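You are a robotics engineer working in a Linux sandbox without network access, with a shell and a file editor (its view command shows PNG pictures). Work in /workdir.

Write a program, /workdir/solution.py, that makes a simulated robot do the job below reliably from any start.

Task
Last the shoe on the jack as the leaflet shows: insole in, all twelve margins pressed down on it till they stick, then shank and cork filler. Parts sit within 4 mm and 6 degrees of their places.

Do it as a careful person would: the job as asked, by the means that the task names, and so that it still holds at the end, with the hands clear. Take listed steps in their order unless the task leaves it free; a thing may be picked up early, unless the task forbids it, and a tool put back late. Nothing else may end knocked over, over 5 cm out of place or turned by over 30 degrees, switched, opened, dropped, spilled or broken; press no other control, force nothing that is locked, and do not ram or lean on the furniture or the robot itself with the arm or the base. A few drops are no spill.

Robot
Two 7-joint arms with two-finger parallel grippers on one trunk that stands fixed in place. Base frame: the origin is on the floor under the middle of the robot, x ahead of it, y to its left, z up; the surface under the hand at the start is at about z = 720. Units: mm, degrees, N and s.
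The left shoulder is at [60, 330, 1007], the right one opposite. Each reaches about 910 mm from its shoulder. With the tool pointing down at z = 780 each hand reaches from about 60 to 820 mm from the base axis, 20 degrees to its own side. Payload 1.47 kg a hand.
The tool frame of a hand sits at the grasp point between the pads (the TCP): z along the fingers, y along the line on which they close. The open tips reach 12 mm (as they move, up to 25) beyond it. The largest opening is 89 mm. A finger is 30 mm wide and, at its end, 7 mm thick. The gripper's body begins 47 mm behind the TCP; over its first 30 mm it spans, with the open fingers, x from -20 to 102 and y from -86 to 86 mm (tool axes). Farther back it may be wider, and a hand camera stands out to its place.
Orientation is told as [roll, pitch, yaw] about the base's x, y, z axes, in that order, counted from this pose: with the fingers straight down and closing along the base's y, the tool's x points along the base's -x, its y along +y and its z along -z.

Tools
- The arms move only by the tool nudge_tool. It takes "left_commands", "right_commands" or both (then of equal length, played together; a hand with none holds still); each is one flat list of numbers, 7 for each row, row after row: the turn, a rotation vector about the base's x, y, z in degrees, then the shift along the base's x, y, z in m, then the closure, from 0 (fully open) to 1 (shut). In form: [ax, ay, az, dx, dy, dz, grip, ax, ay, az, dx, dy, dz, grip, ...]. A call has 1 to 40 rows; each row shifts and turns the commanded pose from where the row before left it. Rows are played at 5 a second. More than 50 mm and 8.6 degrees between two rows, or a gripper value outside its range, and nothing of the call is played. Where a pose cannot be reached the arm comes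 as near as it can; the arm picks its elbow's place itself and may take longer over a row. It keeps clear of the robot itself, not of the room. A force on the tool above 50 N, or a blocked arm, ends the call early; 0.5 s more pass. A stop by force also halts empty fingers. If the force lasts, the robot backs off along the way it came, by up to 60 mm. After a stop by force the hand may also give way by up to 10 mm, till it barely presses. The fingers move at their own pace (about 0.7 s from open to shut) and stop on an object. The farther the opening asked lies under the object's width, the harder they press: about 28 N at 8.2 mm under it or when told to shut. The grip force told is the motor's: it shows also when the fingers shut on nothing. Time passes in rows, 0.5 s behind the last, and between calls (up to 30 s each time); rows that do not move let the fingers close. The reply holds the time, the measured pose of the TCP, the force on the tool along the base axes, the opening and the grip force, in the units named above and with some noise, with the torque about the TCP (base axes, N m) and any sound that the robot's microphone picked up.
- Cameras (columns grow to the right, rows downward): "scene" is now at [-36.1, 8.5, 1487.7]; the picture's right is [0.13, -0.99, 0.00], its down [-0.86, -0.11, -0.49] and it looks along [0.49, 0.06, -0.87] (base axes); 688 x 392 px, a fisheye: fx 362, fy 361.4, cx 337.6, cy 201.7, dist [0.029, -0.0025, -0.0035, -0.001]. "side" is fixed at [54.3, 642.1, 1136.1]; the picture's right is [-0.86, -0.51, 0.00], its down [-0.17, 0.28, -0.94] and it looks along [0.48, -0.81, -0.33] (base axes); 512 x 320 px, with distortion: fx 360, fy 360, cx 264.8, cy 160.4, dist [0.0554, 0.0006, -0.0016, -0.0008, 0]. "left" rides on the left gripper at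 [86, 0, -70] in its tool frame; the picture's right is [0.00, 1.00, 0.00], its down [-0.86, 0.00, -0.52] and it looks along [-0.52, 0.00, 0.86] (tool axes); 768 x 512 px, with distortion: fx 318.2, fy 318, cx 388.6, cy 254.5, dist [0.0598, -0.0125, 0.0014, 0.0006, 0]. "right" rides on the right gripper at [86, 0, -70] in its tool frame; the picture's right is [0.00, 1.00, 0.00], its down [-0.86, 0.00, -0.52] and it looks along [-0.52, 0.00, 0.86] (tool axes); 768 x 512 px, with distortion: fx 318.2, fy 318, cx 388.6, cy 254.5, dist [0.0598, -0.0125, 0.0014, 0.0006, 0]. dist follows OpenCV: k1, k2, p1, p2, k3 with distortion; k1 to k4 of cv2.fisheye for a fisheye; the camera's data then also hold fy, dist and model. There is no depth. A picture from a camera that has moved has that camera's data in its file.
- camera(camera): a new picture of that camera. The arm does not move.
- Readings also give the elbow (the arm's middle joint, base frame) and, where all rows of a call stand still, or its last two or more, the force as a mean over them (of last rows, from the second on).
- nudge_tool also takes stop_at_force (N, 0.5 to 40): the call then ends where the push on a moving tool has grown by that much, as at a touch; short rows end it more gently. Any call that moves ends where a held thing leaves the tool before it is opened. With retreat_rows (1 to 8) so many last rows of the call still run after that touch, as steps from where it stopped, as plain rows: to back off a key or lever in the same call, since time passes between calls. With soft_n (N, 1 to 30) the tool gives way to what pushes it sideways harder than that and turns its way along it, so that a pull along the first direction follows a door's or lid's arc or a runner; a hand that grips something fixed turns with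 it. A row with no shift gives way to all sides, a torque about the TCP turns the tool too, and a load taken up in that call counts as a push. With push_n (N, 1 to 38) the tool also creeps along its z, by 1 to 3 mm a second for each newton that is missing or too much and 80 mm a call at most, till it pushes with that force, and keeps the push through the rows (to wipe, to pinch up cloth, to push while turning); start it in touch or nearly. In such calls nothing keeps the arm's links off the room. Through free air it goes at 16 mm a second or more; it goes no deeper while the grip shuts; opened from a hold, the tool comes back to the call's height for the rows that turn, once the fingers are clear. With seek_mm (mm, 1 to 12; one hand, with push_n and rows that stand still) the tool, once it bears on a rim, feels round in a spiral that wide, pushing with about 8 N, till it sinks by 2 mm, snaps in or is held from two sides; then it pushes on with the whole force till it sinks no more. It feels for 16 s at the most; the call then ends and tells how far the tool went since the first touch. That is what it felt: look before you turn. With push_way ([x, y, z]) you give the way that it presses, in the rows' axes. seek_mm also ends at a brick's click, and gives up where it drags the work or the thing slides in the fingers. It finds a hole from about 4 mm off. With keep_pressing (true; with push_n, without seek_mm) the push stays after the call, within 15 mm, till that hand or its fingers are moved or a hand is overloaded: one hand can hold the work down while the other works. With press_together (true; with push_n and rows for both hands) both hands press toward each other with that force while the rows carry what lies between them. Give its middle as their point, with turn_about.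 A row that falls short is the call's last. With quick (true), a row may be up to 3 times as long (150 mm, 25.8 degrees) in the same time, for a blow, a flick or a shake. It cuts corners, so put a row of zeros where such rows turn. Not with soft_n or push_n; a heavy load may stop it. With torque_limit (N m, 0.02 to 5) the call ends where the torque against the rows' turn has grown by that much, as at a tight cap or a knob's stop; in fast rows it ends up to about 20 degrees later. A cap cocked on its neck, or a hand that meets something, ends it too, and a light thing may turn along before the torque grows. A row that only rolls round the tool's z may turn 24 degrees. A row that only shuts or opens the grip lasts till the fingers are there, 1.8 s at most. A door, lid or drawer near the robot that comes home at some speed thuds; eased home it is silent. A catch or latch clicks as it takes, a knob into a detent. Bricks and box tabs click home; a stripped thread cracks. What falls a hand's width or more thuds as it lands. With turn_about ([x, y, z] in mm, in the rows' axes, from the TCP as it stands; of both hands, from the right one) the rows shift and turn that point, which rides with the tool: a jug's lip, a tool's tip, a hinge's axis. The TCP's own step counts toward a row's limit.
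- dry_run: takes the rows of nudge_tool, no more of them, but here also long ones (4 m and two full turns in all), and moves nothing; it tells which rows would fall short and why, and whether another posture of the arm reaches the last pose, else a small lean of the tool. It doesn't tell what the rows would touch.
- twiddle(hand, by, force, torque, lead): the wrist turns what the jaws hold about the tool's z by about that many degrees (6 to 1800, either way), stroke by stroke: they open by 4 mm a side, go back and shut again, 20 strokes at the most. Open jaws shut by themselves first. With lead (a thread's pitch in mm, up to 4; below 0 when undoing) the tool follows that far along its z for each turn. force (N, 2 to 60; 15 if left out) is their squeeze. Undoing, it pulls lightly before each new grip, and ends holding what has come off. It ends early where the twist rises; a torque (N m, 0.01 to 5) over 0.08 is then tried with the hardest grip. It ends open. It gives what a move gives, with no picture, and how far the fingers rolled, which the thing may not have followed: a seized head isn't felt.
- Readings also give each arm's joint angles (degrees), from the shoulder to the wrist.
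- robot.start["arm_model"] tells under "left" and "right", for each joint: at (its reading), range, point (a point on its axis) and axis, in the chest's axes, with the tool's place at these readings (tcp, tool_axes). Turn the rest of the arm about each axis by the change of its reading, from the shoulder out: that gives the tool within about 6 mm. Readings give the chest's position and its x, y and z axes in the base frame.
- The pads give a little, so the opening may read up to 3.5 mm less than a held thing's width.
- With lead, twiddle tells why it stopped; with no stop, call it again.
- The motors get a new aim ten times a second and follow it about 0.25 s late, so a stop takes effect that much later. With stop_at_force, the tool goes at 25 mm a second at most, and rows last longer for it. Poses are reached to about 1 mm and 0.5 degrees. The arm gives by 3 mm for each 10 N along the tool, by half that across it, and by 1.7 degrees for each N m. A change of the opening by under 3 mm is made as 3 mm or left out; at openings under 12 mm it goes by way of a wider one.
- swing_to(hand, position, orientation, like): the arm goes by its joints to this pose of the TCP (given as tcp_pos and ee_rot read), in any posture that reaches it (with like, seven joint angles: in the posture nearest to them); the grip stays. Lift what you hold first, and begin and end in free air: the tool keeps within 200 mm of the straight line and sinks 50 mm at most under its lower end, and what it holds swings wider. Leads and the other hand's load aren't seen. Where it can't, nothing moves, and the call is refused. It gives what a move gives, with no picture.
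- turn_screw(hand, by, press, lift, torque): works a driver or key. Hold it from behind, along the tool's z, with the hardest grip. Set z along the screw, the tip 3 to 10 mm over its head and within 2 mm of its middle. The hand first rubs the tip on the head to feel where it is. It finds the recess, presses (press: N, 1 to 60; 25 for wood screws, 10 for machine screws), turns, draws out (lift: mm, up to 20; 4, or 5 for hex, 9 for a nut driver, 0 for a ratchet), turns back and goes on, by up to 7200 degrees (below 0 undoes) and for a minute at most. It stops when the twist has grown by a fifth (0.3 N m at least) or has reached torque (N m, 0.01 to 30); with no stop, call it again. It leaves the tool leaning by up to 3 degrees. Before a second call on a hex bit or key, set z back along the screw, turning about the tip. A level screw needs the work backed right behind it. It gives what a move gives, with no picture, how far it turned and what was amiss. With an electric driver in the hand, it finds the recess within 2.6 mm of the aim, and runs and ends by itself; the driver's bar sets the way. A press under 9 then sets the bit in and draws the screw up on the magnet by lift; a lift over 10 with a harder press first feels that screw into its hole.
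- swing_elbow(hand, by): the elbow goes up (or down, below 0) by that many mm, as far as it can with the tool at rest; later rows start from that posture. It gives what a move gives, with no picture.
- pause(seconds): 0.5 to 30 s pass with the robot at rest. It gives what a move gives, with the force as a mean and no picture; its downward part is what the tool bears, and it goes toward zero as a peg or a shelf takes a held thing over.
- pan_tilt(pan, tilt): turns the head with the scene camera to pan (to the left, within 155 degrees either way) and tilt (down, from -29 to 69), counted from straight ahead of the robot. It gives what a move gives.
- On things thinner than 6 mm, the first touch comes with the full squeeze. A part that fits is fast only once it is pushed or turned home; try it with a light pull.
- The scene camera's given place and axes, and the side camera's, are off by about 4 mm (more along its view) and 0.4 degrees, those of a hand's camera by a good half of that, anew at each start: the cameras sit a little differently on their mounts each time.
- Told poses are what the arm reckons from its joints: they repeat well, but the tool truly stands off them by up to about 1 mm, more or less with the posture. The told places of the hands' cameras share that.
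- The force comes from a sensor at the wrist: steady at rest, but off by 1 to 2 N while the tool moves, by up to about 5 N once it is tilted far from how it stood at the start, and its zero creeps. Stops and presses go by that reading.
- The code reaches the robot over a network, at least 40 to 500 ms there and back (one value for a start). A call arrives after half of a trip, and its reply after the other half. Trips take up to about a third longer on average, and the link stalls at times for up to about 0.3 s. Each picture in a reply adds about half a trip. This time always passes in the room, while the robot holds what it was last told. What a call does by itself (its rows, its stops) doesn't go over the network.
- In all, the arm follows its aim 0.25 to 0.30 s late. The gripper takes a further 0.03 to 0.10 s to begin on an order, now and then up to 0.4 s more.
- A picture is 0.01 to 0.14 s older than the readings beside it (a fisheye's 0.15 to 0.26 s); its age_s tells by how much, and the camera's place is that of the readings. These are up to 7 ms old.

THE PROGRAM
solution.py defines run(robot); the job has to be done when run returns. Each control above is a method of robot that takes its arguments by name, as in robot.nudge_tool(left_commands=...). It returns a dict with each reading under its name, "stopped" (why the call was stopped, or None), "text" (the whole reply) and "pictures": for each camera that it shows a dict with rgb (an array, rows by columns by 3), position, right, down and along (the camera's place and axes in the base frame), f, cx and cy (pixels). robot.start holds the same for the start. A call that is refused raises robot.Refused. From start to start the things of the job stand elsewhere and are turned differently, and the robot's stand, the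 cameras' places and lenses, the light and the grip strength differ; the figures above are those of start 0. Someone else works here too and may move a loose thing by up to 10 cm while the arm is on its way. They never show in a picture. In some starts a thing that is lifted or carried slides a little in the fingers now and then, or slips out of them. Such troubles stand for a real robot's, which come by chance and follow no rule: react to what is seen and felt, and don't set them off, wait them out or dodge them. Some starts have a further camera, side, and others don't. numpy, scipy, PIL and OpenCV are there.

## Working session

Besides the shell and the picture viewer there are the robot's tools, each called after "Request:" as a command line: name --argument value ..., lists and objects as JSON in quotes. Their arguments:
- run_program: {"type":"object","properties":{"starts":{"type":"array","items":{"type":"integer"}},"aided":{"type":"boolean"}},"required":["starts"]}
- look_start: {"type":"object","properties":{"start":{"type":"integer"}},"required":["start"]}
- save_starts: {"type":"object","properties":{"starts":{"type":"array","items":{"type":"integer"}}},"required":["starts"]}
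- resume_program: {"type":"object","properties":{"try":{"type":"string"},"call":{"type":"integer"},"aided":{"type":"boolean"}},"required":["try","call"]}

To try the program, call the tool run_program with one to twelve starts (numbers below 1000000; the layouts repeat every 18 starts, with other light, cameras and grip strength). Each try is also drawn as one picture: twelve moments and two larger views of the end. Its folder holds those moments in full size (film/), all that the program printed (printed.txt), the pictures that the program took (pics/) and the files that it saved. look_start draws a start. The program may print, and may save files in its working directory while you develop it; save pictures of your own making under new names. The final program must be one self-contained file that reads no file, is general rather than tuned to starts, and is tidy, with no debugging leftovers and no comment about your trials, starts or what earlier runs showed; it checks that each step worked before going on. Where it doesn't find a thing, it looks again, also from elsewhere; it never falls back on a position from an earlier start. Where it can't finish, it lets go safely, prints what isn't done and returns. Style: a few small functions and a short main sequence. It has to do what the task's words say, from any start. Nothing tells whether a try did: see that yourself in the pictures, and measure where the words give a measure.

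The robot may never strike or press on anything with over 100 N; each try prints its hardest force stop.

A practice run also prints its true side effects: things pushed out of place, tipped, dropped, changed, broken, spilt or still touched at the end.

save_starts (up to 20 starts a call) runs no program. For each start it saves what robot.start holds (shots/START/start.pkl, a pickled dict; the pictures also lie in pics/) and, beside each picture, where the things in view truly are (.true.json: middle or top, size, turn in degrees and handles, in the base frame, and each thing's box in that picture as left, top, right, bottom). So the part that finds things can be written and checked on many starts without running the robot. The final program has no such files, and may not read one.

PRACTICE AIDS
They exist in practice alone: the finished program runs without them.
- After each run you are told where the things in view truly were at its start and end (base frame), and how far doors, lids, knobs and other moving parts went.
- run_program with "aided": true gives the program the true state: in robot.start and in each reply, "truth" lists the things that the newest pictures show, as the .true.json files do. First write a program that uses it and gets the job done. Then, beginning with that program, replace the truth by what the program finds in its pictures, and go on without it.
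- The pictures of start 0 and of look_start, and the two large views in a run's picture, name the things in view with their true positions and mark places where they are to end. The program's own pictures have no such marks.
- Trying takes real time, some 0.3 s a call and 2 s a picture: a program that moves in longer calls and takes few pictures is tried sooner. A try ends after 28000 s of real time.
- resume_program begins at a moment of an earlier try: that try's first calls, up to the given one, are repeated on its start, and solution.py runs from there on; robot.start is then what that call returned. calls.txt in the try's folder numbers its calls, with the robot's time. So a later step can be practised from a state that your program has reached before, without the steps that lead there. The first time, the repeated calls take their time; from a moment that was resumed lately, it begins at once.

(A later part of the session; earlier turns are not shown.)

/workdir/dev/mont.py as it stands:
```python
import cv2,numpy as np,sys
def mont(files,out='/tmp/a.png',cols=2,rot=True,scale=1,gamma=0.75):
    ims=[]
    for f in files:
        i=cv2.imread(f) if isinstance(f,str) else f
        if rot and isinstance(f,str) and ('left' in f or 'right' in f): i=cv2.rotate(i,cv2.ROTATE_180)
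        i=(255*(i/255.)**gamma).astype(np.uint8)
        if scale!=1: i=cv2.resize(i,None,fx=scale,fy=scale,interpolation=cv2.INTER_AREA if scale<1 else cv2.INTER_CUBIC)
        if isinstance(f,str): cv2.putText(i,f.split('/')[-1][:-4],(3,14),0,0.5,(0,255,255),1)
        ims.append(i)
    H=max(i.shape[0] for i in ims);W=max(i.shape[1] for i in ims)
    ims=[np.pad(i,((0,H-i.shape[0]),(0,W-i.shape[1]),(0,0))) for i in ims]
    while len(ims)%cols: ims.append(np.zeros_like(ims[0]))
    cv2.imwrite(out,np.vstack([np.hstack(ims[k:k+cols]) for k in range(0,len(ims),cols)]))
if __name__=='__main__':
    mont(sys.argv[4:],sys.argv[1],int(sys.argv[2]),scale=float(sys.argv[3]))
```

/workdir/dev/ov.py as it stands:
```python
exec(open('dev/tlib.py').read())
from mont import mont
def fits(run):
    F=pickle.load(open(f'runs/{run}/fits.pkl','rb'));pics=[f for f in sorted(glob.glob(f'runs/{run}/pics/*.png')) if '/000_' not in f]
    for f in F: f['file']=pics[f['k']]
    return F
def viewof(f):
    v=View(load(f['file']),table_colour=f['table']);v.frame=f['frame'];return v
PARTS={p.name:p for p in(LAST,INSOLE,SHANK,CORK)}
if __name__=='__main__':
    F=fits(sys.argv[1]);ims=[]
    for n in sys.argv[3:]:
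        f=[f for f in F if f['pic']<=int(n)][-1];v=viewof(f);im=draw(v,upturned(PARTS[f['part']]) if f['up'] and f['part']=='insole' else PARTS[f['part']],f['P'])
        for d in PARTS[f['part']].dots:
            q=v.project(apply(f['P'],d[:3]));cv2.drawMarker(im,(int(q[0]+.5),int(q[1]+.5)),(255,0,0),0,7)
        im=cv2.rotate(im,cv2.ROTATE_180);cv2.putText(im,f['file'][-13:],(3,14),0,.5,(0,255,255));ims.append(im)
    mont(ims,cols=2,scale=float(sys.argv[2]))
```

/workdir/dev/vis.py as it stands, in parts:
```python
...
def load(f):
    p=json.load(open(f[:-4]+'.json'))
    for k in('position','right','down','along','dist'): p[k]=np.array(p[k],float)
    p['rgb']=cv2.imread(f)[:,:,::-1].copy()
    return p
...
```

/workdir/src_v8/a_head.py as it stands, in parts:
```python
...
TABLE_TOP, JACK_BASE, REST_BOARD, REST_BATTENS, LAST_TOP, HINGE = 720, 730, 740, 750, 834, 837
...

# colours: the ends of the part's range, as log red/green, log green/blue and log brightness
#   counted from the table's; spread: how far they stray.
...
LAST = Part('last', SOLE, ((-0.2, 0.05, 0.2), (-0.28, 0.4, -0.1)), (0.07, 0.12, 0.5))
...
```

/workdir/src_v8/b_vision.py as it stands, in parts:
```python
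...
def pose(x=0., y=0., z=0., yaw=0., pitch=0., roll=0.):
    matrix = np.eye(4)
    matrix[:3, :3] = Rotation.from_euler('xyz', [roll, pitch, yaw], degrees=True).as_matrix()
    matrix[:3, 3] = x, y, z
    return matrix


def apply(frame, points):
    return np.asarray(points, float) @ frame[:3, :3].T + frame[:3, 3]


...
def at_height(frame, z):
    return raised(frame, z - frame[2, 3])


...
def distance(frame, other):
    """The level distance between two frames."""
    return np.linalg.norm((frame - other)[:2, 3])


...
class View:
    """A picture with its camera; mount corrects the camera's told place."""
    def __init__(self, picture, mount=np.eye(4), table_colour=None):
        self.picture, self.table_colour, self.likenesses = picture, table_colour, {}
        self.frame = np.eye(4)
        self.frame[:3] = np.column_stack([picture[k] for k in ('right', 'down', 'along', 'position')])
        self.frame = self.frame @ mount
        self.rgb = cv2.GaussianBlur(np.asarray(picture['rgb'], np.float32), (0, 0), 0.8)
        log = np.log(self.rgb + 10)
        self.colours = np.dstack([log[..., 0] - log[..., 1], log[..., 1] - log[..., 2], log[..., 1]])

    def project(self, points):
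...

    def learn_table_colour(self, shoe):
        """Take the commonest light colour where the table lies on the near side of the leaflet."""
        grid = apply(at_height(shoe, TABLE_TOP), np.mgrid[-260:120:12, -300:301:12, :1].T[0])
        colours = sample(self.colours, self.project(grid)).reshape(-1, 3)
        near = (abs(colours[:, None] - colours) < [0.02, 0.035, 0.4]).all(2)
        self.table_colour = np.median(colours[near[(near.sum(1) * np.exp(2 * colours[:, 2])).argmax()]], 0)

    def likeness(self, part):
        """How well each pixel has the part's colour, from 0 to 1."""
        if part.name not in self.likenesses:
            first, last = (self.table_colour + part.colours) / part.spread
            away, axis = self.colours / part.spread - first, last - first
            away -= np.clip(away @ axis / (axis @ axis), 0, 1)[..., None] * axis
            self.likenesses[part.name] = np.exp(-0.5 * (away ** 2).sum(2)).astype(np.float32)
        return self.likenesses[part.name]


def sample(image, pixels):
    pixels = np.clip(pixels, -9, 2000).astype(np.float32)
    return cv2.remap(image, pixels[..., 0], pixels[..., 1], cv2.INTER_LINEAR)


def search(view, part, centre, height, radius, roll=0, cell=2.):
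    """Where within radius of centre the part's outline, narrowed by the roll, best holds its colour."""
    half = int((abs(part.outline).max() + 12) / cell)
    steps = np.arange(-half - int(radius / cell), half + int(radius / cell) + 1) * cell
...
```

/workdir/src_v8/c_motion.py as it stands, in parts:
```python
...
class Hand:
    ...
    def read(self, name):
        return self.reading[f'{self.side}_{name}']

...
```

View /tmp/a.png

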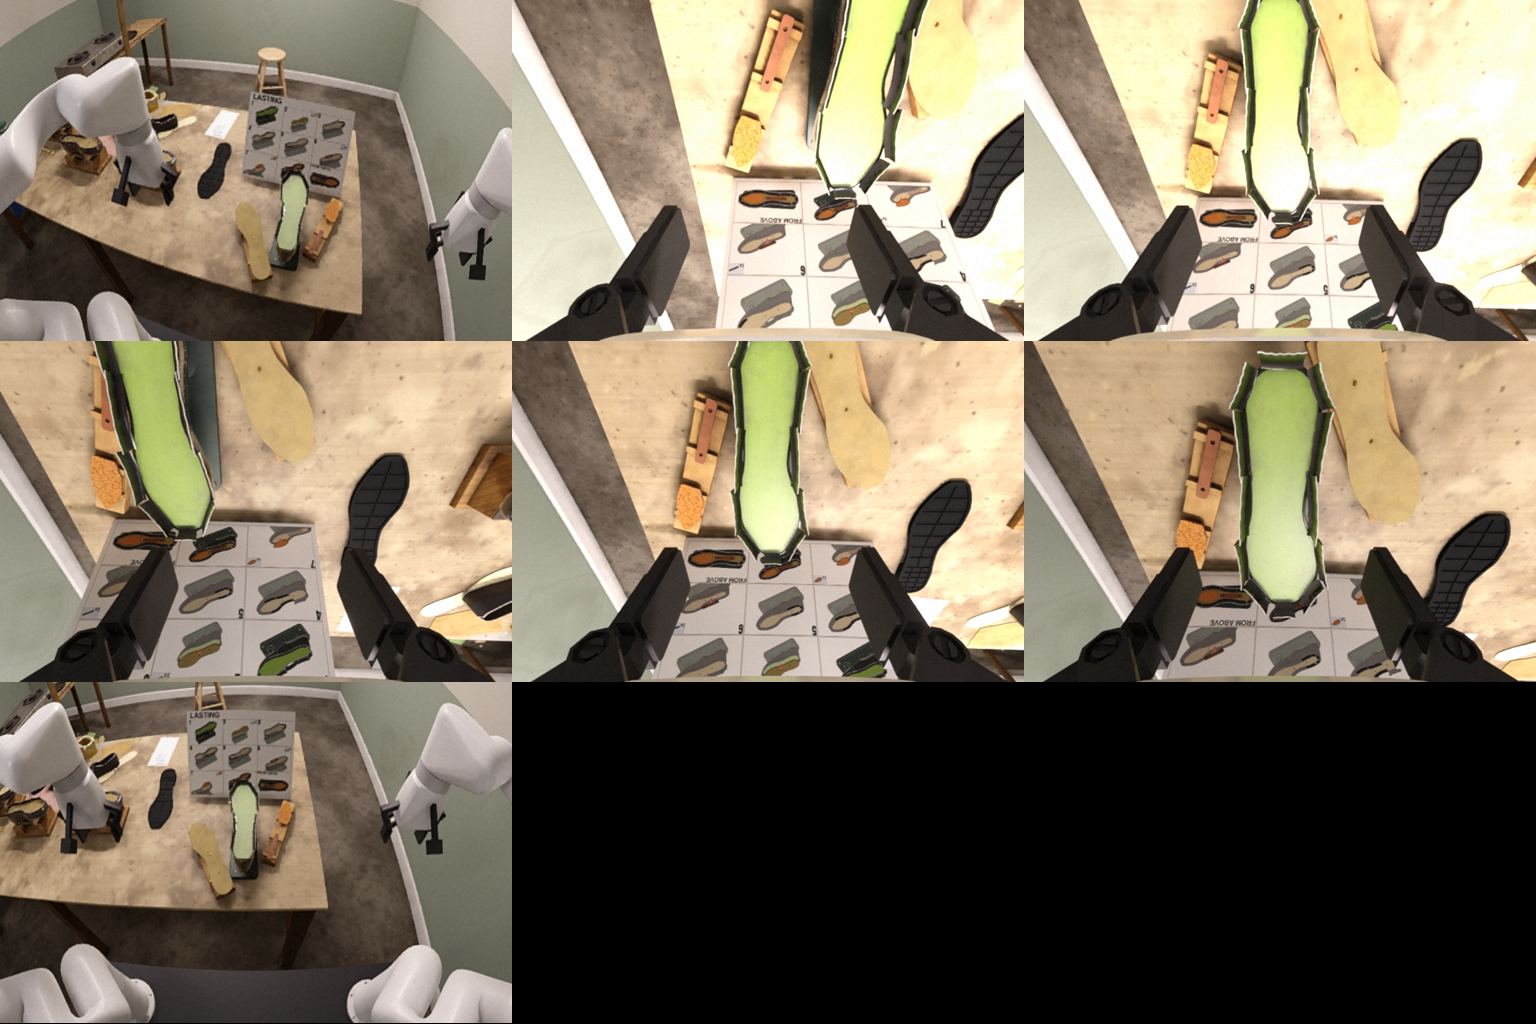

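```bash
cd /workdir; cat > dev/t_expo.py <<'E'
import glob,numpy as np,cv2,os,pickle
R={}
for d in sorted(glob.glob('runs/*_start*')):
    n=int(d.split('start')[1])
    for side in('left','right'):
        fs=[f for f in sorted(glob.glob(f'{d}/pics/*_{side}.png')) if '/000_' not in f]
        if len(fs)<5: continue
        v=[]
        for f in fs[:3]:
            im=cv2.imread(f)[:260,:,::-1]
            v.append(((im>=250).mean((0,1)),np.percentile(im[...,1],75)))
        R[n,side]=(np.mean([a for a,b in v],0),np.mean([b for a,b in v]),d)
pickle.dump(R,open('/tmp/expo.pkl','wb'))
L=sorted(R.items(),key=lambda kv:-kv[1][1])
print(len(L))
for k,v in L[:16]+L[-8:]: print(k,np.round(v[0],2),round(v[1]),v[2])
print(np.percentile([v[1] for k,v in L],[5,25,50,75,95]))
E
python3 dev/t_expo.py; cat runs/061_start100012/pics/013_right.json; ls dev; ls shots | wc -l
```

```text
251
(100012, 'right') [0.59 0.47 0.06] 255 runs/061_start100012
(30013, 'right') [0.38 0.1  0.01] 232 runs/040_start30013
(10020, 'right') [0.24 0.04 0.  ] 221 runs/033_start10020
(8, 'right') [0.07 0.02 0.  ] 209 runs/035_start8
(10012, 'right') [0.02 0.   0.  ] 201 runs/033_start10012
(100012, 'left') [0.08 0.01 0.  ] 199 runs/061_start100012
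(60015, 'right') [0.01 0.   0.  ] 199 runs/048_start60015
(70009, 'left') [0.01 0.   0.  ] 199 runs/052_start70009
(70032, 'left') [0.01 0.   0.  ] 197 runs/052_start70032
(5, 'right') [0.01 0.   0.  ] 197 runs/046_start5
(50012, 'right') [0.02 0.01 0.  ] 196 runs/042_start50012
(40022, 'left') [0.02 0.   0.  ] 193 runs/041_start40022
(50012, 'left') [0. 0. 0.] 193 runs/042_start50012
(7, 'right') [0. 0. 0.] 191 runs/044_start7
(13, 'right') [0. 0. 0.] 191 runs/046_start13
(60012, 'left') [0.01 0.   0.  ] 188 runs/048_start60012
(80025, 'right') [0. 0. 0.] 132 runs/054_start80025
(50009, 'left') [0. 0. 0.] 131 runs/042_start50009
(30011, 'left') [0. 0. 0.] 131 runs/040_start30011
(90027, 'left') [0. 0. 0.] 128 runs/058_start90027
(14, 'left') [0. 0. 0.] 128 runs/021_start14
(40027, 'left') [0. 0. 0.] 128 runs/041_start40027
(80015, 'left') [0. 0. 0.] 127 runs/053_start80015
(70006, 'right') [0. 0. 0.] 127 runs/052_start70006
[136.         146.33333333 156.         167.66666667 192.        ]
{"position": [458.4, 27.1, 1099.4], "right": [0.0005, 1.0, -0.0013], "down": [0.855, 0.0003, 0.5186], "along": [0.5186, -0.0014, -0.855], "f": 318.2, "cx": 388.6, "cy": 254.5, "fy": 318.0, "dist": [0.0598, -0.0125, 0.0014, 0.0006, 0], "model": "radial", "age_s": 0.022}bdrop.sh
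big.py
build.sh
clear.py
col.py
drop.py
end.py
fing.pkl
fing.py
fing2.py
hook.py
kin.py
late.py
lib0.py
log.sh
mk.sh
mont.py
moved.py
outl.pkl
outl.py
ov.py
refit.py
slide.py
sum.sh
t_col.py
t_col2.py
t_expo.py
t_fit.py
t_off.py
t_plan.py
t_refit.py
t_refit2.py
t_res.py
t_search.py
tlib.py
valley.py
vis.py
38
```

View /workdir/runs/061_start100012/pics/013_right.png

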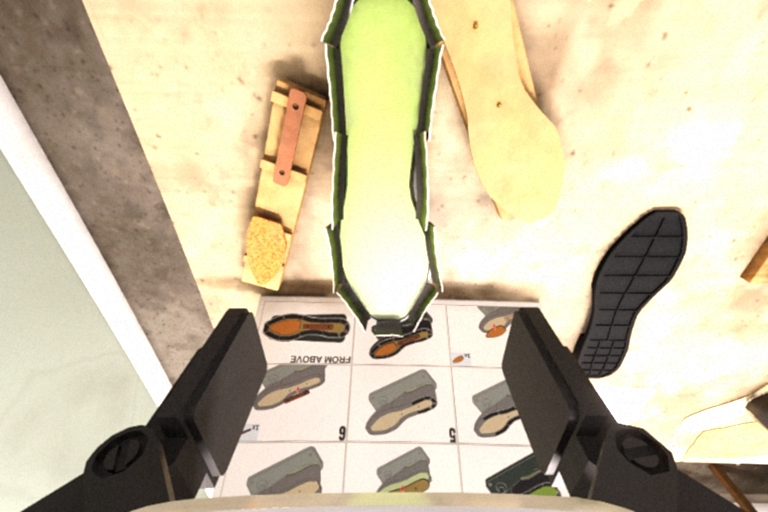

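```bash
cd /workdir; python3 - <<'E'
from PIL import Image
import glob,numpy as np
rows=[('runs/061_start100012',),('runs/040_start30013',),('runs/033_start10020',),('runs/052_start70006',)]
W=Image.new('RGB',(1536,4*256))
for j,(d,) in enumerate(rows):
    fs=sorted(glob.glob(d+'/pics/*_right.png'))
    pick=[fs[0],fs[1],fs[2],fs[-2]]
    for i,f in enumerate(pick): W.paste(Image.open(f).resize((384,256)),(384*i,256*j))
    print(d,[ (f.split('/')[-1][:3],int(np.asarray(Image.open(f))[470:500,20:60].mean()),int(np.asarray(Image.open(f)).mean())) for f in fs[:14]])
W.save('/tmp/a.png')
E
```

```text
runs/061_start100012 [('000', 227, 162), ('009', 220, 176), ('013', 214, 186), ('034', 229, 185), ('038', 222, 190), ('059', 221, 177), ('063', 211, 184), ('084', 220, 177), ('088', 225, 193)]
runs/040_start30013 [('000', 183, 140), ('009', 237, 162), ('013', 195, 170), ('016', 195, 179), ('109', 190, 174), ('142', 185, 171), ('180', 178, 166), ('183', 169, 154), ('189', 167, 131), ('192', 169, 123), ('197', 117, 139), ('202', 141, 152), ('204', 203, 145), ('208', 160, 147)]
runs/033_start10020 [('000', 199, 151), ('009', 241, 158), ('013', 188, 161), ('016', 188, 170), ('094', 178, 165), ('126', 183, 166), ('165', 180, 162), ('168', 197, 170), ('174', 167, 119), ('177', 175, 115), ('182', 165, 143), ('187', 146, 131), ('189', 187, 161), ('192', 166, 141)]
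runs/052_start70006 [('000', 121, 84), ('010', 109, 90), ('013', 106, 97), ('017', 108, 103), ('138', 100, 96), ('169', 112, 107), ('206', 112, 107), ('209', 108, 100), ('215', 116, 95), ('218', 116, 86), ('222', 110, 66), ('229', 107, 64), ('231', 101, 84), ('234', 111, 103)]
```

View /tmp/a.png

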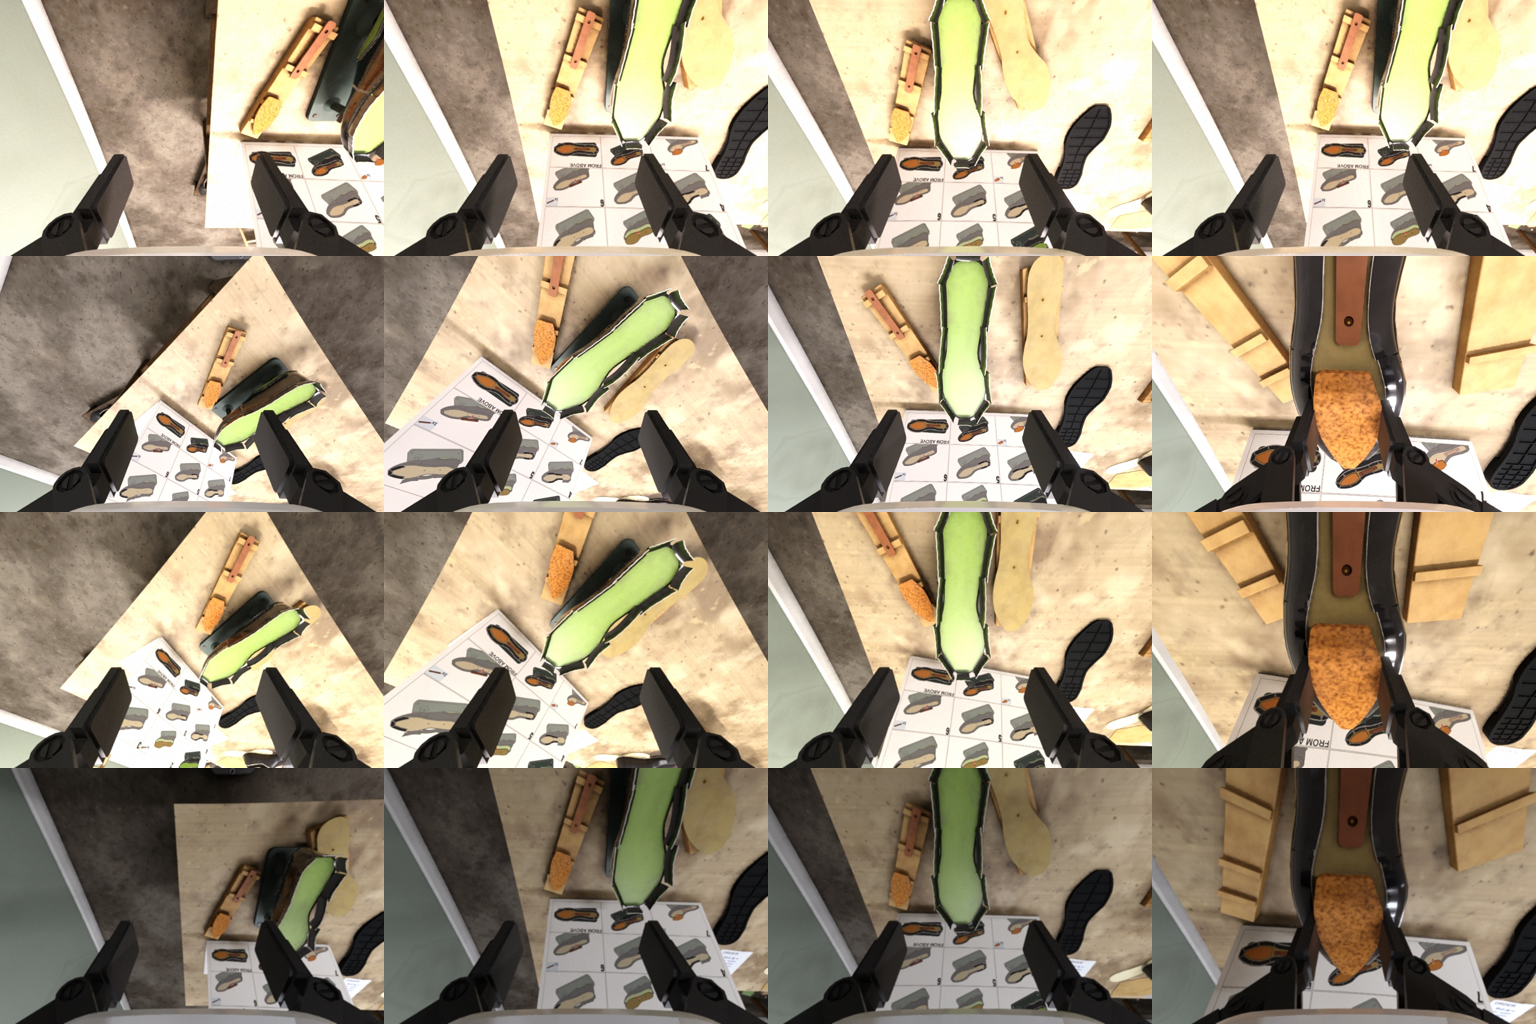

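```bash
cd /workdir; cat dev/tlib.py; cat dev/t_refit2.py; ls -d runs/04[0-8]* runs/05[28]* | while read d; do [ -n "$(find $d -name fits.pkl)" ] && echo -n "${d#runs/} "; done; echo; find runs/058_start90009 -maxdepth 2 | grep -v pics/ | head; nproc; python3 - <<'E'
import cv2,numpy as np
im=cv2.imread('/workdir/runs/061_start100012/pics/013_right.png')[...,::-1]
for n,(x,y) in dict(table=(620,100),table2=(150,60),table3=(190,200),shadow=(300,40),insole=(520,180),insole2=(490,60),last_heel=(380,30),last_mid=(380,150),last_toe=(380,280),shank=(290,140),cork=(266,250),board=(278,200),floor=(90,130),leaflet=(330,470),wall=(40,300),body=(380,505)).items():
    print(n,im[y-2:y+3,x-2:x+3].reshape(-1,3).mean(0).round())
E
```

```text
import os,sys,time,pickle,glob,json;sys.path.insert(0,'dev');sys.path.insert(0,'.')
from vis import load;from tab import truth,shoe
exec(open('src/a_head.py').read()+open('src/b_vision.py').read())
np.set_printoptions(precision=2,suppress=True,linewidth=170)
NAME={'insole':'riveted insole board','shank':'wooden shank','cork filler':'cork filler'}
def par(M): return np.r_[M[:3,3],Rotation.from_matrix(M[:3,:3]).as_euler('xyz',degrees=True)[::-1]]
def handpose(r,h): return pose(*r[h+'_tcp_pos'],*r[h+'_ee_rot'][::-1])
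def draw(v,part,P,im=None):
    im=np.ascontiguousarray(v.picture['rgb'][:,:,::-1]) if im is None else im
    for q in v.project(apply(P,rim(part.outline)[0])): cv2.circle(im,(int(q[0]*16),int(q[1]*16)),12,(0,0,255),-1,cv2.LINE_AA,4)
    return im
import sys;A=sys.argv;sys.argv=['x']
exec(open('dev/ov.py').read().split("if __name__")[0])
src=open('src/d_task.py').read();exec(src[src.index('def refit'):src.index('# ---------------------------------------------------------------- making room')])
from collections import defaultdict
from multiprocessing import Pool
cv2.setNumThreads(1)
NEW={'insole':dict(colours=((0.005,0.14,0.05),(0.07,0.29,-0.8)),spread=(0.025,0.05,0.35)),
     'shank':dict(colours=((0.1,-0.13,-0.5),(0.38,0.19,-0.85)),spread=(0.04,0.06,0.45)),
     'cork filler':dict(colours=((0.24,0.35,-0.08),(0.39,0.5,-1.05)),spread=(0.05,0.1,0.35))}
C=[]
for d in sorted(glob.glob('runs/03[3-69]_*')+glob.glob('runs/04*')):
    for f in fits(d[5:]):
        if f['part']=='last' or f['rivets'] or f['up'] or len(f['frames'])>1 or f['args'][0]!=(3,3,2,3,2,2) or f['share']<.5: continue
        if d.endswith('30014') and f['pic'] in(198,201): continue
        dz=f['frame'][2,3]-f['P'][2,3];f['run']=d[5:]
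        f['ctx']='inhand' if dz<105 else 'hover' if f['P'][2,3]<800 else 'inspect';C.append(f)
def job(i):
    f=C[i];rng=np.random.default_rng(i);out=[];V=[viewof(f),viewof(f)];p0=PARTS[f['part']];P=[p0,p0._replace(**NEW[p0.name])]
    for kind in('none','x') if f['ctx']=='inhand' else('none',):
        s=rng.choice([-1,1]);u=rng.uniform()
        g={'none':f['guess'],'x':f['P']@pose(x=s*(4+12*u),z=3*rng.uniform())}[kind];r=[]
        for v,part in zip(V,P):
            t=time.time();Q=refit(v,part,g);t=time.time()-t;e=par(relative(Q,f['P'])) if Q is not None else np.full(6,99.)
            sh=fit_part([v],part,f['P'],(3,3,2,3,2,2),(2,))[1] if kind=='none' else 0
            r.append([*e,sh,t])
        out.append(((f['part'],f['ctx'],kind),r,f['run'],f['pic']))
    return out
D=defaultdict(list);ALL=[]
with Pool() as p:
    for o in p.map(job,range(len(C)),chunksize=4):
        for k,r,*w in o: D[k].append(r);ALL.append((k,r,*w))
pickle.dump(ALL,open('/tmp/r2.pkl','wb'))
for k,v in sorted(D.items()):
    v=np.array(v);print(*k,len(v),' | '.join('bad %2d/%d med %s share %.2f %.2f t %.1f'%((np.hypot(*v[:,j,:2].T)>2).sum(),(np.hypot(*v[:,j,:2].T)>4).sum(),np.round(np.median(v[:,j,:3],0),1),*np.percentile(v[:,j,6],[3,50]),v[:,j,7].mean()) for j in range(2)))
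040_start30006 040_start30008 040_start30011 040_start30013 040_start30014 040_start30016 040_start30018 040_start30019 041_start40018 041_start40021 041_start40022 041_start40026 041_start40027 041_start40030 042_start50004 042_start50005 042_start50006 042_start50007 042_start50008 042_start50009 042_start50010 042_start50011 042_start50012 042_start50013 042_start50014 042_start50015 043_start12 043_start2 043_start6 043_start9 044_start11 044_start12 044_start4 044_start7 045_start1 045_start11 045_start15 045_start17 046_start10 046_start11 046_start13 046_start5 047_start11 047_start6 047_start9 052_start70006 052_start70009 052_start70011 052_start70014 052_start70027 052_start70032 058_start80019 058_start90009 058_start90027 058_start90045 
runs/058_start90009
runs/058_start90009/log.txt
runs/058_start90009/film
runs/058_start90009/film/10_369s.png
runs/058_start90009/film/09_303s.png
runs/058_start90009/film/00_0s.png
runs/058_start90009/film/04_91s.png
runs/058_start90009/film/02_40s.png
runs/058_start90009/film/11_414s.png
runs/058_start90009/film/06_163s.png
2
table [254. 254. 211.]
table2 [254. 250. 198.]
table3 [254. 254. 214.]
shadow [253. 215. 167.]
insole [255. 254. 181.]
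insole2 [254. 237. 164.]
last_heel [247. 254. 142.]
last_mid [255. 254. 175.]
last_toe [254. 254. 252.]
shank [238. 149. 106.]
cork [253. 219. 113.]
board [254. 250. 167.]
floor [158. 137. 119.]
leaflet [254. 246. 233.]
wall [218. 214. 191.]
body [219. 207. 177.]
```

```bash
cd /workdir; sed -n 1,40p dev/ov.py; sed -n 1,14p dev/vis.py; python3 - <<'E'
import pickle,numpy as np,glob
np.set_printoptions(precision=3,suppress=True,linewidth=170)
T=[]
for f in sorted(glob.glob('/workdir/runs/04[0-2]*/fits.pkl')+glob.glob('/workdir/runs/05[28]*/fits.pkl')):
    F=pickle.load(open(f,'rb'))
    t={tuple(np.round(x['table'],3)) for x in F}
    T+=list(t)
    if '30013' in f: print(t)
T=np.array(T);print(len(T));print(np.percentile(T,[0,5,50,95,100],axis=0));print(np.corrcoef(T.T))
E
```

```text
exec(open('dev/tlib.py').read())
from mont import mont
def fits(run):
    F=pickle.load(open(f'runs/{run}/fits.pkl','rb'));pics=[f for f in sorted(glob.glob(f'runs/{run}/pics/*.png')) if '/000_' not in f]
    for f in F: f['file']=pics[f['k']]
    return F
def viewof(f):
    v=View(load(f['file']),table_colour=f['table']);v.frame=f['frame'];return v
PARTS={p.name:p for p in(LAST,INSOLE,SHANK,CORK)}
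if __name__=='__main__':
    F=fits(sys.argv[1]);ims=[]
    for n in sys.argv[3:]:
        f=[f for f in F if f['pic']<=int(n)][-1];v=viewof(f);im=draw(v,upturned(PARTS[f['part']]) if f['up'] and f['part']=='insole' else PARTS[f['part']],f['P'])
        for d in PARTS[f['part']].dots:
            q=v.project(apply(f['P'],d[:3]));cv2.drawMarker(im,(int(q[0]+.5),int(q[1]+.5)),(255,0,0),0,7)
        im=cv2.rotate(im,cv2.ROTATE_180);cv2.putText(im,f['file'][-13:],(3,14),0,.5,(0,255,255));ims.append(im)
    mont(ims,cols=2,scale=float(sys.argv[2]))
import cv2,numpy as np,json
def load(f):
    p=json.load(open(f[:-4]+'.json'))
    for k in('position','right','down','along','dist'): p[k]=np.array(p[k],float)
    p['rgb']=cv2.imread(f)[:,:,::-1].copy()
    return p
def project(p,X):
    d=np.asarray(X,float)-p['position']
    z=np.maximum(d@p['along'],1e-3);x=d@p['right']/z;y=d@p['down']/z
    k=p['dist']
    if p['model']=='fisheye':
        r=np.maximum(np.hypot(x,y),1e-9);t=np.arctan(r);t2=t*t
        s=t*(1+t2*(k[0]+t2*(k[1]+t2*(k[2]+t2*k[3]))))/r
        x,y=x*s,y*s
{(np.float32(0.131), np.float32(0.17), np.float32(5.358)), (np.float32(0.164), np.float32(0.181), np.float32(5.169))}
72
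[[0.062 0.102 4.881]
 [0.074 0.127 4.907]
 [0.115 0.186 5.117]
 [0.162 0.228 5.31 ]
 [0.229 0.251 5.413]]
[[ 1.     0.699 -0.281]
 [ 0.699  1.    -0.417]
 [-0.281 -0.417  1.   ]]
```

```bash
cd /workdir; python3 - <<'E'
p='src/b_vision.py';s=open(p).read()
s=s.replace('''        log = np.log(self.rgb + 10)
        self.colours = np.dstack([log[..., 0] - log[..., 1], log[..., 1] - log[..., 2], log[..., 1]])
''','''        self.logs = np.log(self.rgb + 10)
''')
a=s.index('    def learn_table_colour');b=s.index('def sample(')
s=s[:a]+'''    def learn_table_colour(self, shoe):
        """Take the commonest light colour where the table lies on the near side of the leaflet.

        Each sample's hue is tried on all the samples, and fills in their overexposed channels.
        """
        grid = apply(at_height(shoe, TABLE_TOP), np.mgrid[-260:120:12, -300:301:12, :1].T[0])
        logs = sample(self.logs, self.project(grid)).reshape(-1, 3)
        hues, own = logs - logs[:, 2:], logs @ TO_COLOUR
        colours = np.maximum(logs, (hues[:, None] + logs[:, 2:]) * (logs > WHITE - 0.02)) @ TO_COLOUR
        near = (abs(colours - own[:, None]) < [0.02, 0.035, 0.4]).all(2)
        best = (near @ np.exp(2 * own[:, 2])).argmax()
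        self.table_colour = np.median(colours[best, near[best]], 0)

    def likeness(self, part):
        """How well each pixel has one of the part's shades, cut off at white as in the camera; 0 to 1."""
        if part.name not in self.likenesses:
            shades = (self.table_colour + np.linspace(*part.colours, 16)) @ np.linalg.inv(TO_COLOUR)
            scale = np.float32(TO_COLOUR / part.spread)
            shades, pixels = np.float32(np.minimum(shades, WHITE)) @ scale, self.logs @ scale
            away = np.min([((pixels - shade) ** 2).sum(2) for shade in shades], 0)
            self.likenesses[part.name] = np.exp(-0.5 * away)
        return self.likenesses[part.name]


'''+s[b:]
open(p,'w').write(s)
p='src/a_head.py';s=open(p).read()
s=s.replace('''# colours: the ends''','''# From the logs of red, green and blue to a colour as the parts give it, and the log where they clip.
TO_COLOUR, WHITE = np.float32([(1, 0, 0), (-1, 1, 1), (0, -1, 0)]), np.log(265)

# colours: the ends''')
open(p,'w').write(s)
E
cat > dev/t_tab.py <<'E'
import sys;A=sys.argv;sys.argv=['x']
exec(open('dev/ov.py').read().split("if __name__")[0])
OLD={};exec(open('src_v8/a_head.py').read()+open('src_v8/b_vision.py').read(),OLD)
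from multiprocessing import Pool
cv2.setNumThreads(1)
def gained(p,k):
    return {**p,'rgb':np.clip(p['rgb']*np.float32(k),0,254.5)}
RUNS=[d[5:] for d in sorted(glob.glob('runs/04[0-2]_*')+glob.glob('runs/05[28]_*'))]
def job(run):
    F=fits(run);out=[]
    for side in('right','left'):
        f=[f for f in F if f['part']=='last' and side in f['file']][0]
        p=load([x for x in sorted(glob.glob(f'runs/{run}/pics/*_{side}.png')) if '/000_' not in x][0])
        o=OLD['View'](p);o.learn_table_colour(f['P']);t0=o.table_colour;r=[]
        for G in(0,235,255,275,300):
            k=G/(np.exp(t0[2])-10) if G else 1
            rgb=np.exp(t0@np.linalg.inv(TO_COLOUR))-10;true=np.log(rgb*k+10)@TO_COLOUR
            v=View(gained(p,k));v.learn_table_colour(f['P']);o=OLD['View'](gained(p,k));o.learn_table_colour(f['P'])
            r.append([v.table_colour-true,o.table_colour-true])
        out.append(r)
    return out
if __name__=='__main__':
    with Pool() as p: R=np.array(sum(p.map(job,RUNS),[]))
    np.set_printoptions(precision=3)
    for i,G in enumerate((0,235,255,275,300)):
        for j,n in enumerate(('new','old')): print(G,n,*np.percentile(R[:,i,j],[0,10,50,90,100],axis=0).T)
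    p=load('runs/061_start100012/pics/009_right.png');v=View(p);t=time.time();v.learn_table_colour(pose(562,25,834));print(v.table_colour,time.time()-t)
    t=time.time();v.likeness(LAST);print(time.time()-t,v.likeness(LAST).dtype)
E
time python3 dev/t_tab.py
```

```text
0 new [-0.001 -0.     0.001  0.003  0.006] [-0.003 -0.001  0.     0.003  0.006] [-0.034 -0.018 -0.005  0.003  0.04 ]
0 old [-0. -0. -0.  0.  0.] [-0. -0. -0.  0.  0.] [0. 0. 0. 0. 0.]
235 new [-0.18   0.005  0.012  0.022  0.028] [-0.003 -0.001  0.005  0.013  0.242] [-0.048 -0.033 -0.006  0.003  0.304]
235 old [-0.261 -0.149  0.004  0.014  0.028] [-0.031 -0.015  0.006  0.022  0.427] [-0.218 -0.138 -0.063  0.072  0.077]
255 new [-0.231 -0.178 -0.013  0.03   0.043] [-0.002  0.013  0.16   0.251  0.293] [-0.079 -0.012  0.141  0.237  0.281]
255 old [-0.234 -0.16  -0.115 -0.079  0.02 ] [-0.184 -0.096 -0.014  0.006  0.151] [-0.164 -0.008 -0.003 -0.002 -0.002]
275 new [-0.222 -0.162 -0.128 -0.099  0.037] [-0.005  0.173  0.203  0.251  0.293] [-0.026  0.12   0.154  0.207  0.26 ]
275 old [-0.235 -0.162 -0.118 -0.084 -0.063] [-0.19  -0.166 -0.118 -0.033  0.112] [-0.075 -0.075 -0.075 -0.075 -0.075]
300 new [-0.235 -0.164 -0.12  -0.07   0.036] [0.043 0.159 0.198 0.246 0.271] [-0.036  0.063  0.109  0.17   0.193]
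300 old [-0.235 -0.163 -0.119 -0.085 -0.063] [-0.241 -0.214 -0.188 -0.136 -0.105] [-0.159 -0.159 -0.159 -0.159 -0.159]
[0.001 0.441 5.828] 0.15112590789794922
0.19335222244262695 float32
real	1m27.976s
user	2m24.336s
sys	0m15.906s
```

```bash
cd /workdir; cat > dev/t_tab2.py <<'E'
import sys;A=sys.argv;sys.argv=['x']
exec(open('dev/ov.py').read().split("if __name__")[0])
OLD={};exec(open('src_v8/a_head.py').read()+open('src_v8/b_vision.py').read(),OLD)
def gained(p,k): return {**p,'rgb':np.clip(p['rgb']*np.float32(k),0,254.5)}
def samples(p,P):
    v=View(p);grid=apply(at_height(P,TABLE_TOP),np.mgrid[-260:120:12,-300:301:12,:1].T[0])
    return sample(v.logs,v.project(grid)).reshape(-1,3)
C=[]
for run in [d[5:] for d in sorted(glob.glob('runs/04[0-2]_*')+glob.glob('runs/05[28]_*'))]:
    F=fits(run)
    for side in('right','left'):
        f=[f for f in F if f['part']=='last' and side in f['file']][0]
        p=load([x for x in sorted(glob.glob(f'runs/{run}/pics/*_{side}.png')) if '/000_' not in x][0])
        o=OLD['View'](p);o.learn_table_colour(f['P']);t0=o.table_colour
        for G in(0,235,255,275,300):
            k=G/(np.exp(t0[2])-10) if G else 1
            rgb=np.exp(t0@np.linalg.inv(TO_COLOUR))-10
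            C.append((G,np.log(rgb*k+10)@TO_COLOUR,samples(gained(p,k),f['P'])))
for n in('009','034','059','084'): C.append((-1,np.zeros(3),samples(load(f'runs/061_start100012/pics/{n}_right.png'),pose(562,25,834))))
pickle.dump(C,open('/tmp/tab.pkl','wb'))
E
python3 dev/t_tab2.py; cat > dev/t_tab3.py <<'E'
import numpy as np,pickle,sys
C=pickle.load(open('/tmp/tab.pkl','rb'));np.set_printoptions(precision=3,suppress=True,linewidth=200)
TO_COLOUR, WHITE = np.float32([(1, 0, 0), (-1, 1, 1), (0, -1, 0)]), np.log(265)
def commonest(c,w):
    near=(abs(c[:,None]-c)<w).all(2);return near[(near.sum(1)*np.exp(2*c[:,-1])).argmax()]
def A(logs):
    # blue level first, then the hue from the unclipped samples
    c=logs@TO_COLOUR;ok=logs<WHITE-0.03
    g=c[ok[:,1]&(c[:,0]>-0.02)&(c[:,1]<0.33)];g=g[commonest(g[:,1:],[.035,.4])]
    gb=np.median(g[:,1]);r=g[g[:,0]+g[:,2]<WHITE-0.03]
    r=r[commonest(r,[.02,.035,.4])] if len(r) else g
    table=(c[:,1]<gb+.035)&((c[:,1]>gb-.035)|~ok[:,1])
    return np.array([np.median(r[:,0]),gb,np.median(logs[table,2])+gb])
def B(logs,k=4):
    # unclipped samples only; brightness from the blue channel
    c=logs@TO_COLOUR;u=c[(logs.max(1)<WHITE-0.03)&(c[:,0]>0.03)&(c[:,1]<0.3)]
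    near=(abs(u[:,None]-u)<[.02,.035,.4]).all(2)
    rg,gb,_=np.median(u[near[(near.sum(1)*np.exp(k*(u[:,2]-u[:,1]))).argmax()]],0)
    seen=np.minimum(logs[:,2:]+[rg+gb,gb,0],WHITE)
    table=(abs((seen-logs)@TO_COLOUR)<[.02,.035,.4]).all(1)
    return np.array([rg,gb,np.median(logs[table,2])+gb])
def G_(logs,k=2):
    # grid of hues
    best=(-1,);w=np.exp(k*logs[:,2])*(logs[:,1]<WHITE-0.02)
    for rg in np.arange(.03,.28,.01):
        for gb in np.arange(.06,.3,.01):
            seen=np.minimum(logs[:,2:]+[rg+gb,gb,0],WHITE);d=((seen-logs)@TO_COLOUR)[:,:2]/[.015,.025]
            f=np.exp(-.5*(d**2).sum(1));s=f@w
            if s>best[0]: best=(s,rg,gb,f)
    _,rg,gb,f=best
    return np.array([rg,gb,np.median(logs[f>.3,2])+gb])
for name,fn in dict(A=A,B4=B,B2=lambda l:B(l,2),G2=G_,G4=lambda l:G_(l,4)).items():
    for G in(0,235,255,275,300):
        R=np.array([fn(l)-t for g,t,l in C if g==G]);print(name,G,*np.percentile(R,[0,10,50,90,100],axis=0).T)
    print(*[fn(l) for g,t,l in C if g==-1])
E
time python3 dev/t_tab3.py 2>&1 | tail -40
```

```text
A 0 [-0.003 -0.001 -0.     0.     0.003] [-0.005 -0.001  0.     0.003  0.011] [-0.086 -0.05  -0.026 -0.013  0.011]
A 235 [0.004 0.008 0.015 0.027 0.039] [0.    0.002 0.007 0.014 0.034] [-0.097 -0.052 -0.023 -0.011  0.024]
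A 255 [0.006 0.013 0.023 0.035 0.051] [0.    0.002 0.011 0.029 0.041] [-0.088 -0.043 -0.016 -0.005  0.023]
A 275 [-0.074  0.017  0.029  0.042  0.053] [-0.003  0.003  0.018  0.035  0.048] [-0.073 -0.041 -0.021 -0.002  0.009]
A 300 [-0.085  0.021  0.032  0.045  0.055] [-0.012  0.004  0.019  0.039  0.052] [-0.117 -0.088 -0.048 -0.015  0.004]
[0.183 0.213 5.604] [0.198 0.233 5.691] [0.04  0.21  5.603] [0.039 0.209 5.604]
B4 0 [-0.008 -0.003 -0.     0.     0.003] [-0.012 -0.007 -0.001  0.     0.004] [-0.03  -0.018 -0.007  0.012  0.032]
B4 235 [0.004 0.008 0.015 0.028 0.042] [-0.012 -0.001  0.01   0.028  0.041] [-0.143 -0.059 -0.013 -0.001  0.053]
B4 255 [-0.179  0.012  0.023  0.037  0.051] [-0.147 -0.011  0.014  0.032  0.05 ] [-0.074 -0.016  0.007  0.037  0.07 ]
B4 275 [-0.195  0.012  0.028  0.039  0.054] [-0.187 -0.026  0.017  0.042  0.055] [-0.075 -0.032 -0.002  0.02   0.06 ]
B4 300 [-0.162 -0.037  0.013  0.037  0.045] [-0.189 -0.087 -0.036  0.039  0.055] [-0.143 -0.1   -0.063 -0.02   0.018]
[0.138 0.138 5.605] [0.141 0.137 5.624] [0.14  0.138 5.607] [0.039 0.185 5.608]
B2 0 [-0.004 -0.001  0.     0.     0.004] [-0.009 -0.001  0.     0.     0.003] [-0.028 -0.019 -0.008  0.007  0.032]
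B2 235 [0.005 0.009 0.016 0.031 0.042] [-0.006  0.     0.013  0.028  0.043] [-0.144 -0.06  -0.016 -0.001  0.053]
B2 255 [-0.014  0.012  0.023  0.034  0.051] [-0.073 -0.011  0.014  0.036  0.05 ] [-0.074 -0.017  0.008  0.039  0.058]
B2 275 [-0.045  0.     0.028  0.04   0.049] [-0.097 -0.069  0.017  0.043  0.055] [-0.06  -0.033 -0.003  0.02   0.06 ]
B2 300 [-0.047 -0.03   0.001  0.037  0.054] [-0.097 -0.079 -0.042  0.043  0.063] [-0.141 -0.088 -0.064 -0.02   0.011]
[0.138 0.138 5.605] [0.141 0.137 5.624] [0.14  0.138 5.607] [0.142 0.138 5.606]
G2 0 [-0.006 -0.004 -0.001  0.003  0.005] [-0.011 -0.006 -0.002  0.003  0.005] [-0.042 -0.018 -0.007  0.012  0.057]
G2 235 [0.001 0.005 0.014 0.024 0.037] [-0.003  0.     0.005  0.011  0.021] [-0.066 -0.039 -0.012  0.002  0.042]
G2 255 [0.004 0.011 0.023 0.035 0.046] [-0.003  0.002  0.012  0.032  0.053] [-0.073 -0.022  0.004  0.024  0.043]
G2 275 [0.005 0.016 0.027 0.041 0.052] [-0.013  0.001  0.017  0.036  0.052] [-0.044 -0.02  -0.004  0.011  0.03 ]
G2 300 [-0.002  0.021  0.031  0.043  0.053] [-0.029 -0.001  0.023  0.039  0.053] [-0.09  -0.058 -0.037 -0.004  0.019]
[0.19  0.22  5.621] [0.19  0.24  5.705] [0.19  0.22  5.622] [0.19  0.22  5.622]
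G4 0 [-0.008 -0.006 -0.002  0.002  0.004] [-0.014 -0.007 -0.003  0.001  0.004] [-0.029 -0.015 -0.006  0.013  0.057]
G4 235 [0.001 0.003 0.01  0.022 0.033] [-0.008 -0.001  0.004  0.009  0.013] [-0.066 -0.029 -0.008  0.008  0.042]
G4 255 [0.004 0.01  0.021 0.034 0.043] [-0.003  0.001  0.011  0.025  0.049] [-0.077 -0.021  0.003  0.022  0.043]
G4 275 [0.005 0.016 0.025 0.041 0.052] [-0.023 -0.003  0.015  0.033  0.052] [-0.043 -0.02  -0.004  0.01   0.03 ]
G4 300 [0.003 0.02  0.027 0.043 0.052] [-0.029 -0.002  0.019  0.038  0.053] [-0.09  -0.058 -0.038 -0.007  0.019]
[0.18  0.22  5.622] [0.19  0.23  5.698] [0.19  0.22  5.622] [0.19  0.22  5.622]
real	1m25.411s
user	1m25.408s
sys	0m0.096s
```

```bash
cd /workdir; cp src_v8/a_head.py src_v8/b_vision.py src/; python3 - <<'E'
p='src/b_vision.py';s=open(p).read()
s=s.replace('''        log = np.log(self.rgb + 10)
        self.colours = np.dstack([log[..., 0] - log[..., 1], log[..., 1] - log[..., 2], log[..., 1]])
''','''        self.colours = np.log(self.rgb + 10) @ TO_COLOUR
''')
a=s.index('    def learn_table_colour');b=s.index('def sample(')
s=s[:a]+'''    def learn_table_colour(self, shoe):
        """Take the commonest light hue of wood where the table lies on the near side of the leaflet."""
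        grid = apply(at_height(shoe, TABLE_TOP), np.mgrid[-260:120:12, -300:301:12, :1].T[0])
        colours = sample(self.colours, self.project(grid)).reshape(-1, 3)
        blue = colours[:, 2] - colours[:, 1]
        weight = np.exp(2 * blue) * (colours[:, 2] < WHITE - 0.02)

        def fits(hue):
            shades = np.outer(blue, [0, 0, 1]) + [*hue, hue[1]]
            return np.exp(-0.5 * (((as_seen(shades) - colours) / [0.015, 0.025, 1]) ** 2).sum(1))

        hue = max(product(np.arange(0, 0.32, 0.007), repeat=2), key=lambda hue: fits(hue) @ weight)
        self.table_colour = np.array([*hue, np.median(blue[fits(hue) > 0.3]) + hue[1]])

    def likeness(self, part):
        """How well each pixel has one of the part's shades, from 0 to 1."""
        if part.name not in self.likenesses:
            shades = as_seen(self.table_colour + np.linspace(*part.colours, 16))
            shades, pixels = (np.float32(colours / part.spread) for colours in (shades, self.colours))
            away = np.min([((pixels - shade) ** 2).sum(2) for shade in shades], 0)
            self.likenesses[part.name] = np.exp(-0.5 * away)
        return self.likenesses[part.name]


def as_seen(colours):
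    """The colours as a camera shows them, which cuts each channel off at white."""
    return np.minimum(colours @ np.linalg.inv(TO_COLOUR), WHITE) @ TO_COLOUR


'''+s[b:]
open(p,'w').write(s)
p='src/a_head.py';s=open(p).read()
s=s.replace('''# colours: the ends''','''# From the logs of red, green and blue to a colour as the parts give it; the log of a full channel.
TO_COLOUR, WHITE = np.float32([(1, 0, 0), (-1, 1, 1), (0, -1, 0)]), np.log(265)

# colours: the ends''')
open(p,'w').write(s)
E
cat > dev/t_scene.py <<'E'
import sys;A=sys.argv;sys.argv=['x']
exec(open('dev/ov.py').read().split("if __name__")[0])
OLD={};exec(open('src_v8/a_head.py').read()+open('src_v8/b_vision.py').read(),OLD)
from multiprocessing import Pool
cv2.setNumThreads(1)
def job(d):
    f=[x for x in sorted(glob.glob(f'{d}/pics/*_scene.png')) if '/000_' not in x][0];p=load(f)
    v=View(p);t=time.time();v.learn_table_colour(pose(500,0));t=time.time()-t;o=OLD['View'](p);o.learn_table_colour(pose(500,0))
    s,P=search(v,LAST,(500,0),LAST_TOP,400);so,Po=OLD['search'](o,OLD['LAST'],(500,0),LAST_TOP,400)
    return [*o.table_colour,*(v.table_colour-o.table_colour),s,s-so,distance(P,Po),t]
if __name__=='__main__':
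    D=sorted(glob.glob('runs/04[0-28]_*')+glob.glob('runs/05[2348]_*')+glob.glob('runs/061*'))
    with Pool() as p: R=np.array(p.map(job,D))
    np.set_printoptions(precision=3);print(len(R));print(np.percentile(R,[0,5,50,95,100],axis=0))
    for d,r in zip(D,R):
        if abs(r[3:5]).max()>.02 or r[6]<.45 or r[8]>4: print(d,r)
E
time python3 dev/t_scene.py
```

```text
72
[[-0.043  0.094  4.845 -0.006 -0.01  -1.018  0.117 -0.647  0.     0.322]
 [ 0.064  0.105  4.884 -0.005 -0.007 -0.843  0.165 -0.588  0.     0.325]
 [ 0.105  0.162  5.038 -0.001 -0.002 -0.021  0.795 -0.009  0.     0.337]
 [ 0.163  0.214  5.22   0.004  0.004  0.003  0.833  0.002 17.088  0.539]
 [ 0.175  0.249  5.296  0.043  0.024  0.024  0.842  0.011 22.804  0.56 ]]
runs/042_start50011 [ 0.108  0.159  5.081 -0.003 -0.005 -0.841  0.172 -0.606 17.088  0.333]
runs/048_start60019 [ 0.096  0.161  5.078  0.002  0.    -1.018  0.117 -0.627 18.974  0.334]
runs/052_start70014 [ 0.103  0.135  5.078  0.002 -0.002 -0.967  0.148 -0.647 22.804  0.33 ]
runs/052_start70027 [ 0.086  0.161  5.072 -0.002  0.    -1.015  0.13  -0.625 17.088  0.33 ]
runs/052_start70032 [ 0.071  0.138  5.172 -0.001 -0.005 -0.737  0.2   -0.551  4.     0.325]
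runs/054_start80017 [ 0.119  0.164  5.207 -0.     0.004 -0.846  0.156 -0.573 17.088  0.332]
runs/054_start80024 [-0.043  0.095  5.086  0.043  0.024 -0.269  0.511 -0.252  0.     0.377]
real	1m12.273s
user	2m20.818s
sys	0m0.774s
```

```bash
cd /workdir; python3 - <<'E'
from PIL import Image
import glob,numpy as np
print(np.__version__)
W=Image.new('RGB',(1376,392))
for i,d in enumerate(('054_start80024','052_start70014')):
    f=[x for x in sorted(glob.glob(f'runs/{d}/pics/*_scene.png')) if '/000_' not in x][0]
    W.paste(Image.open(f),(688*i,0))
W.save('/tmp/a.png')
E
```

```text
2.3.5
```

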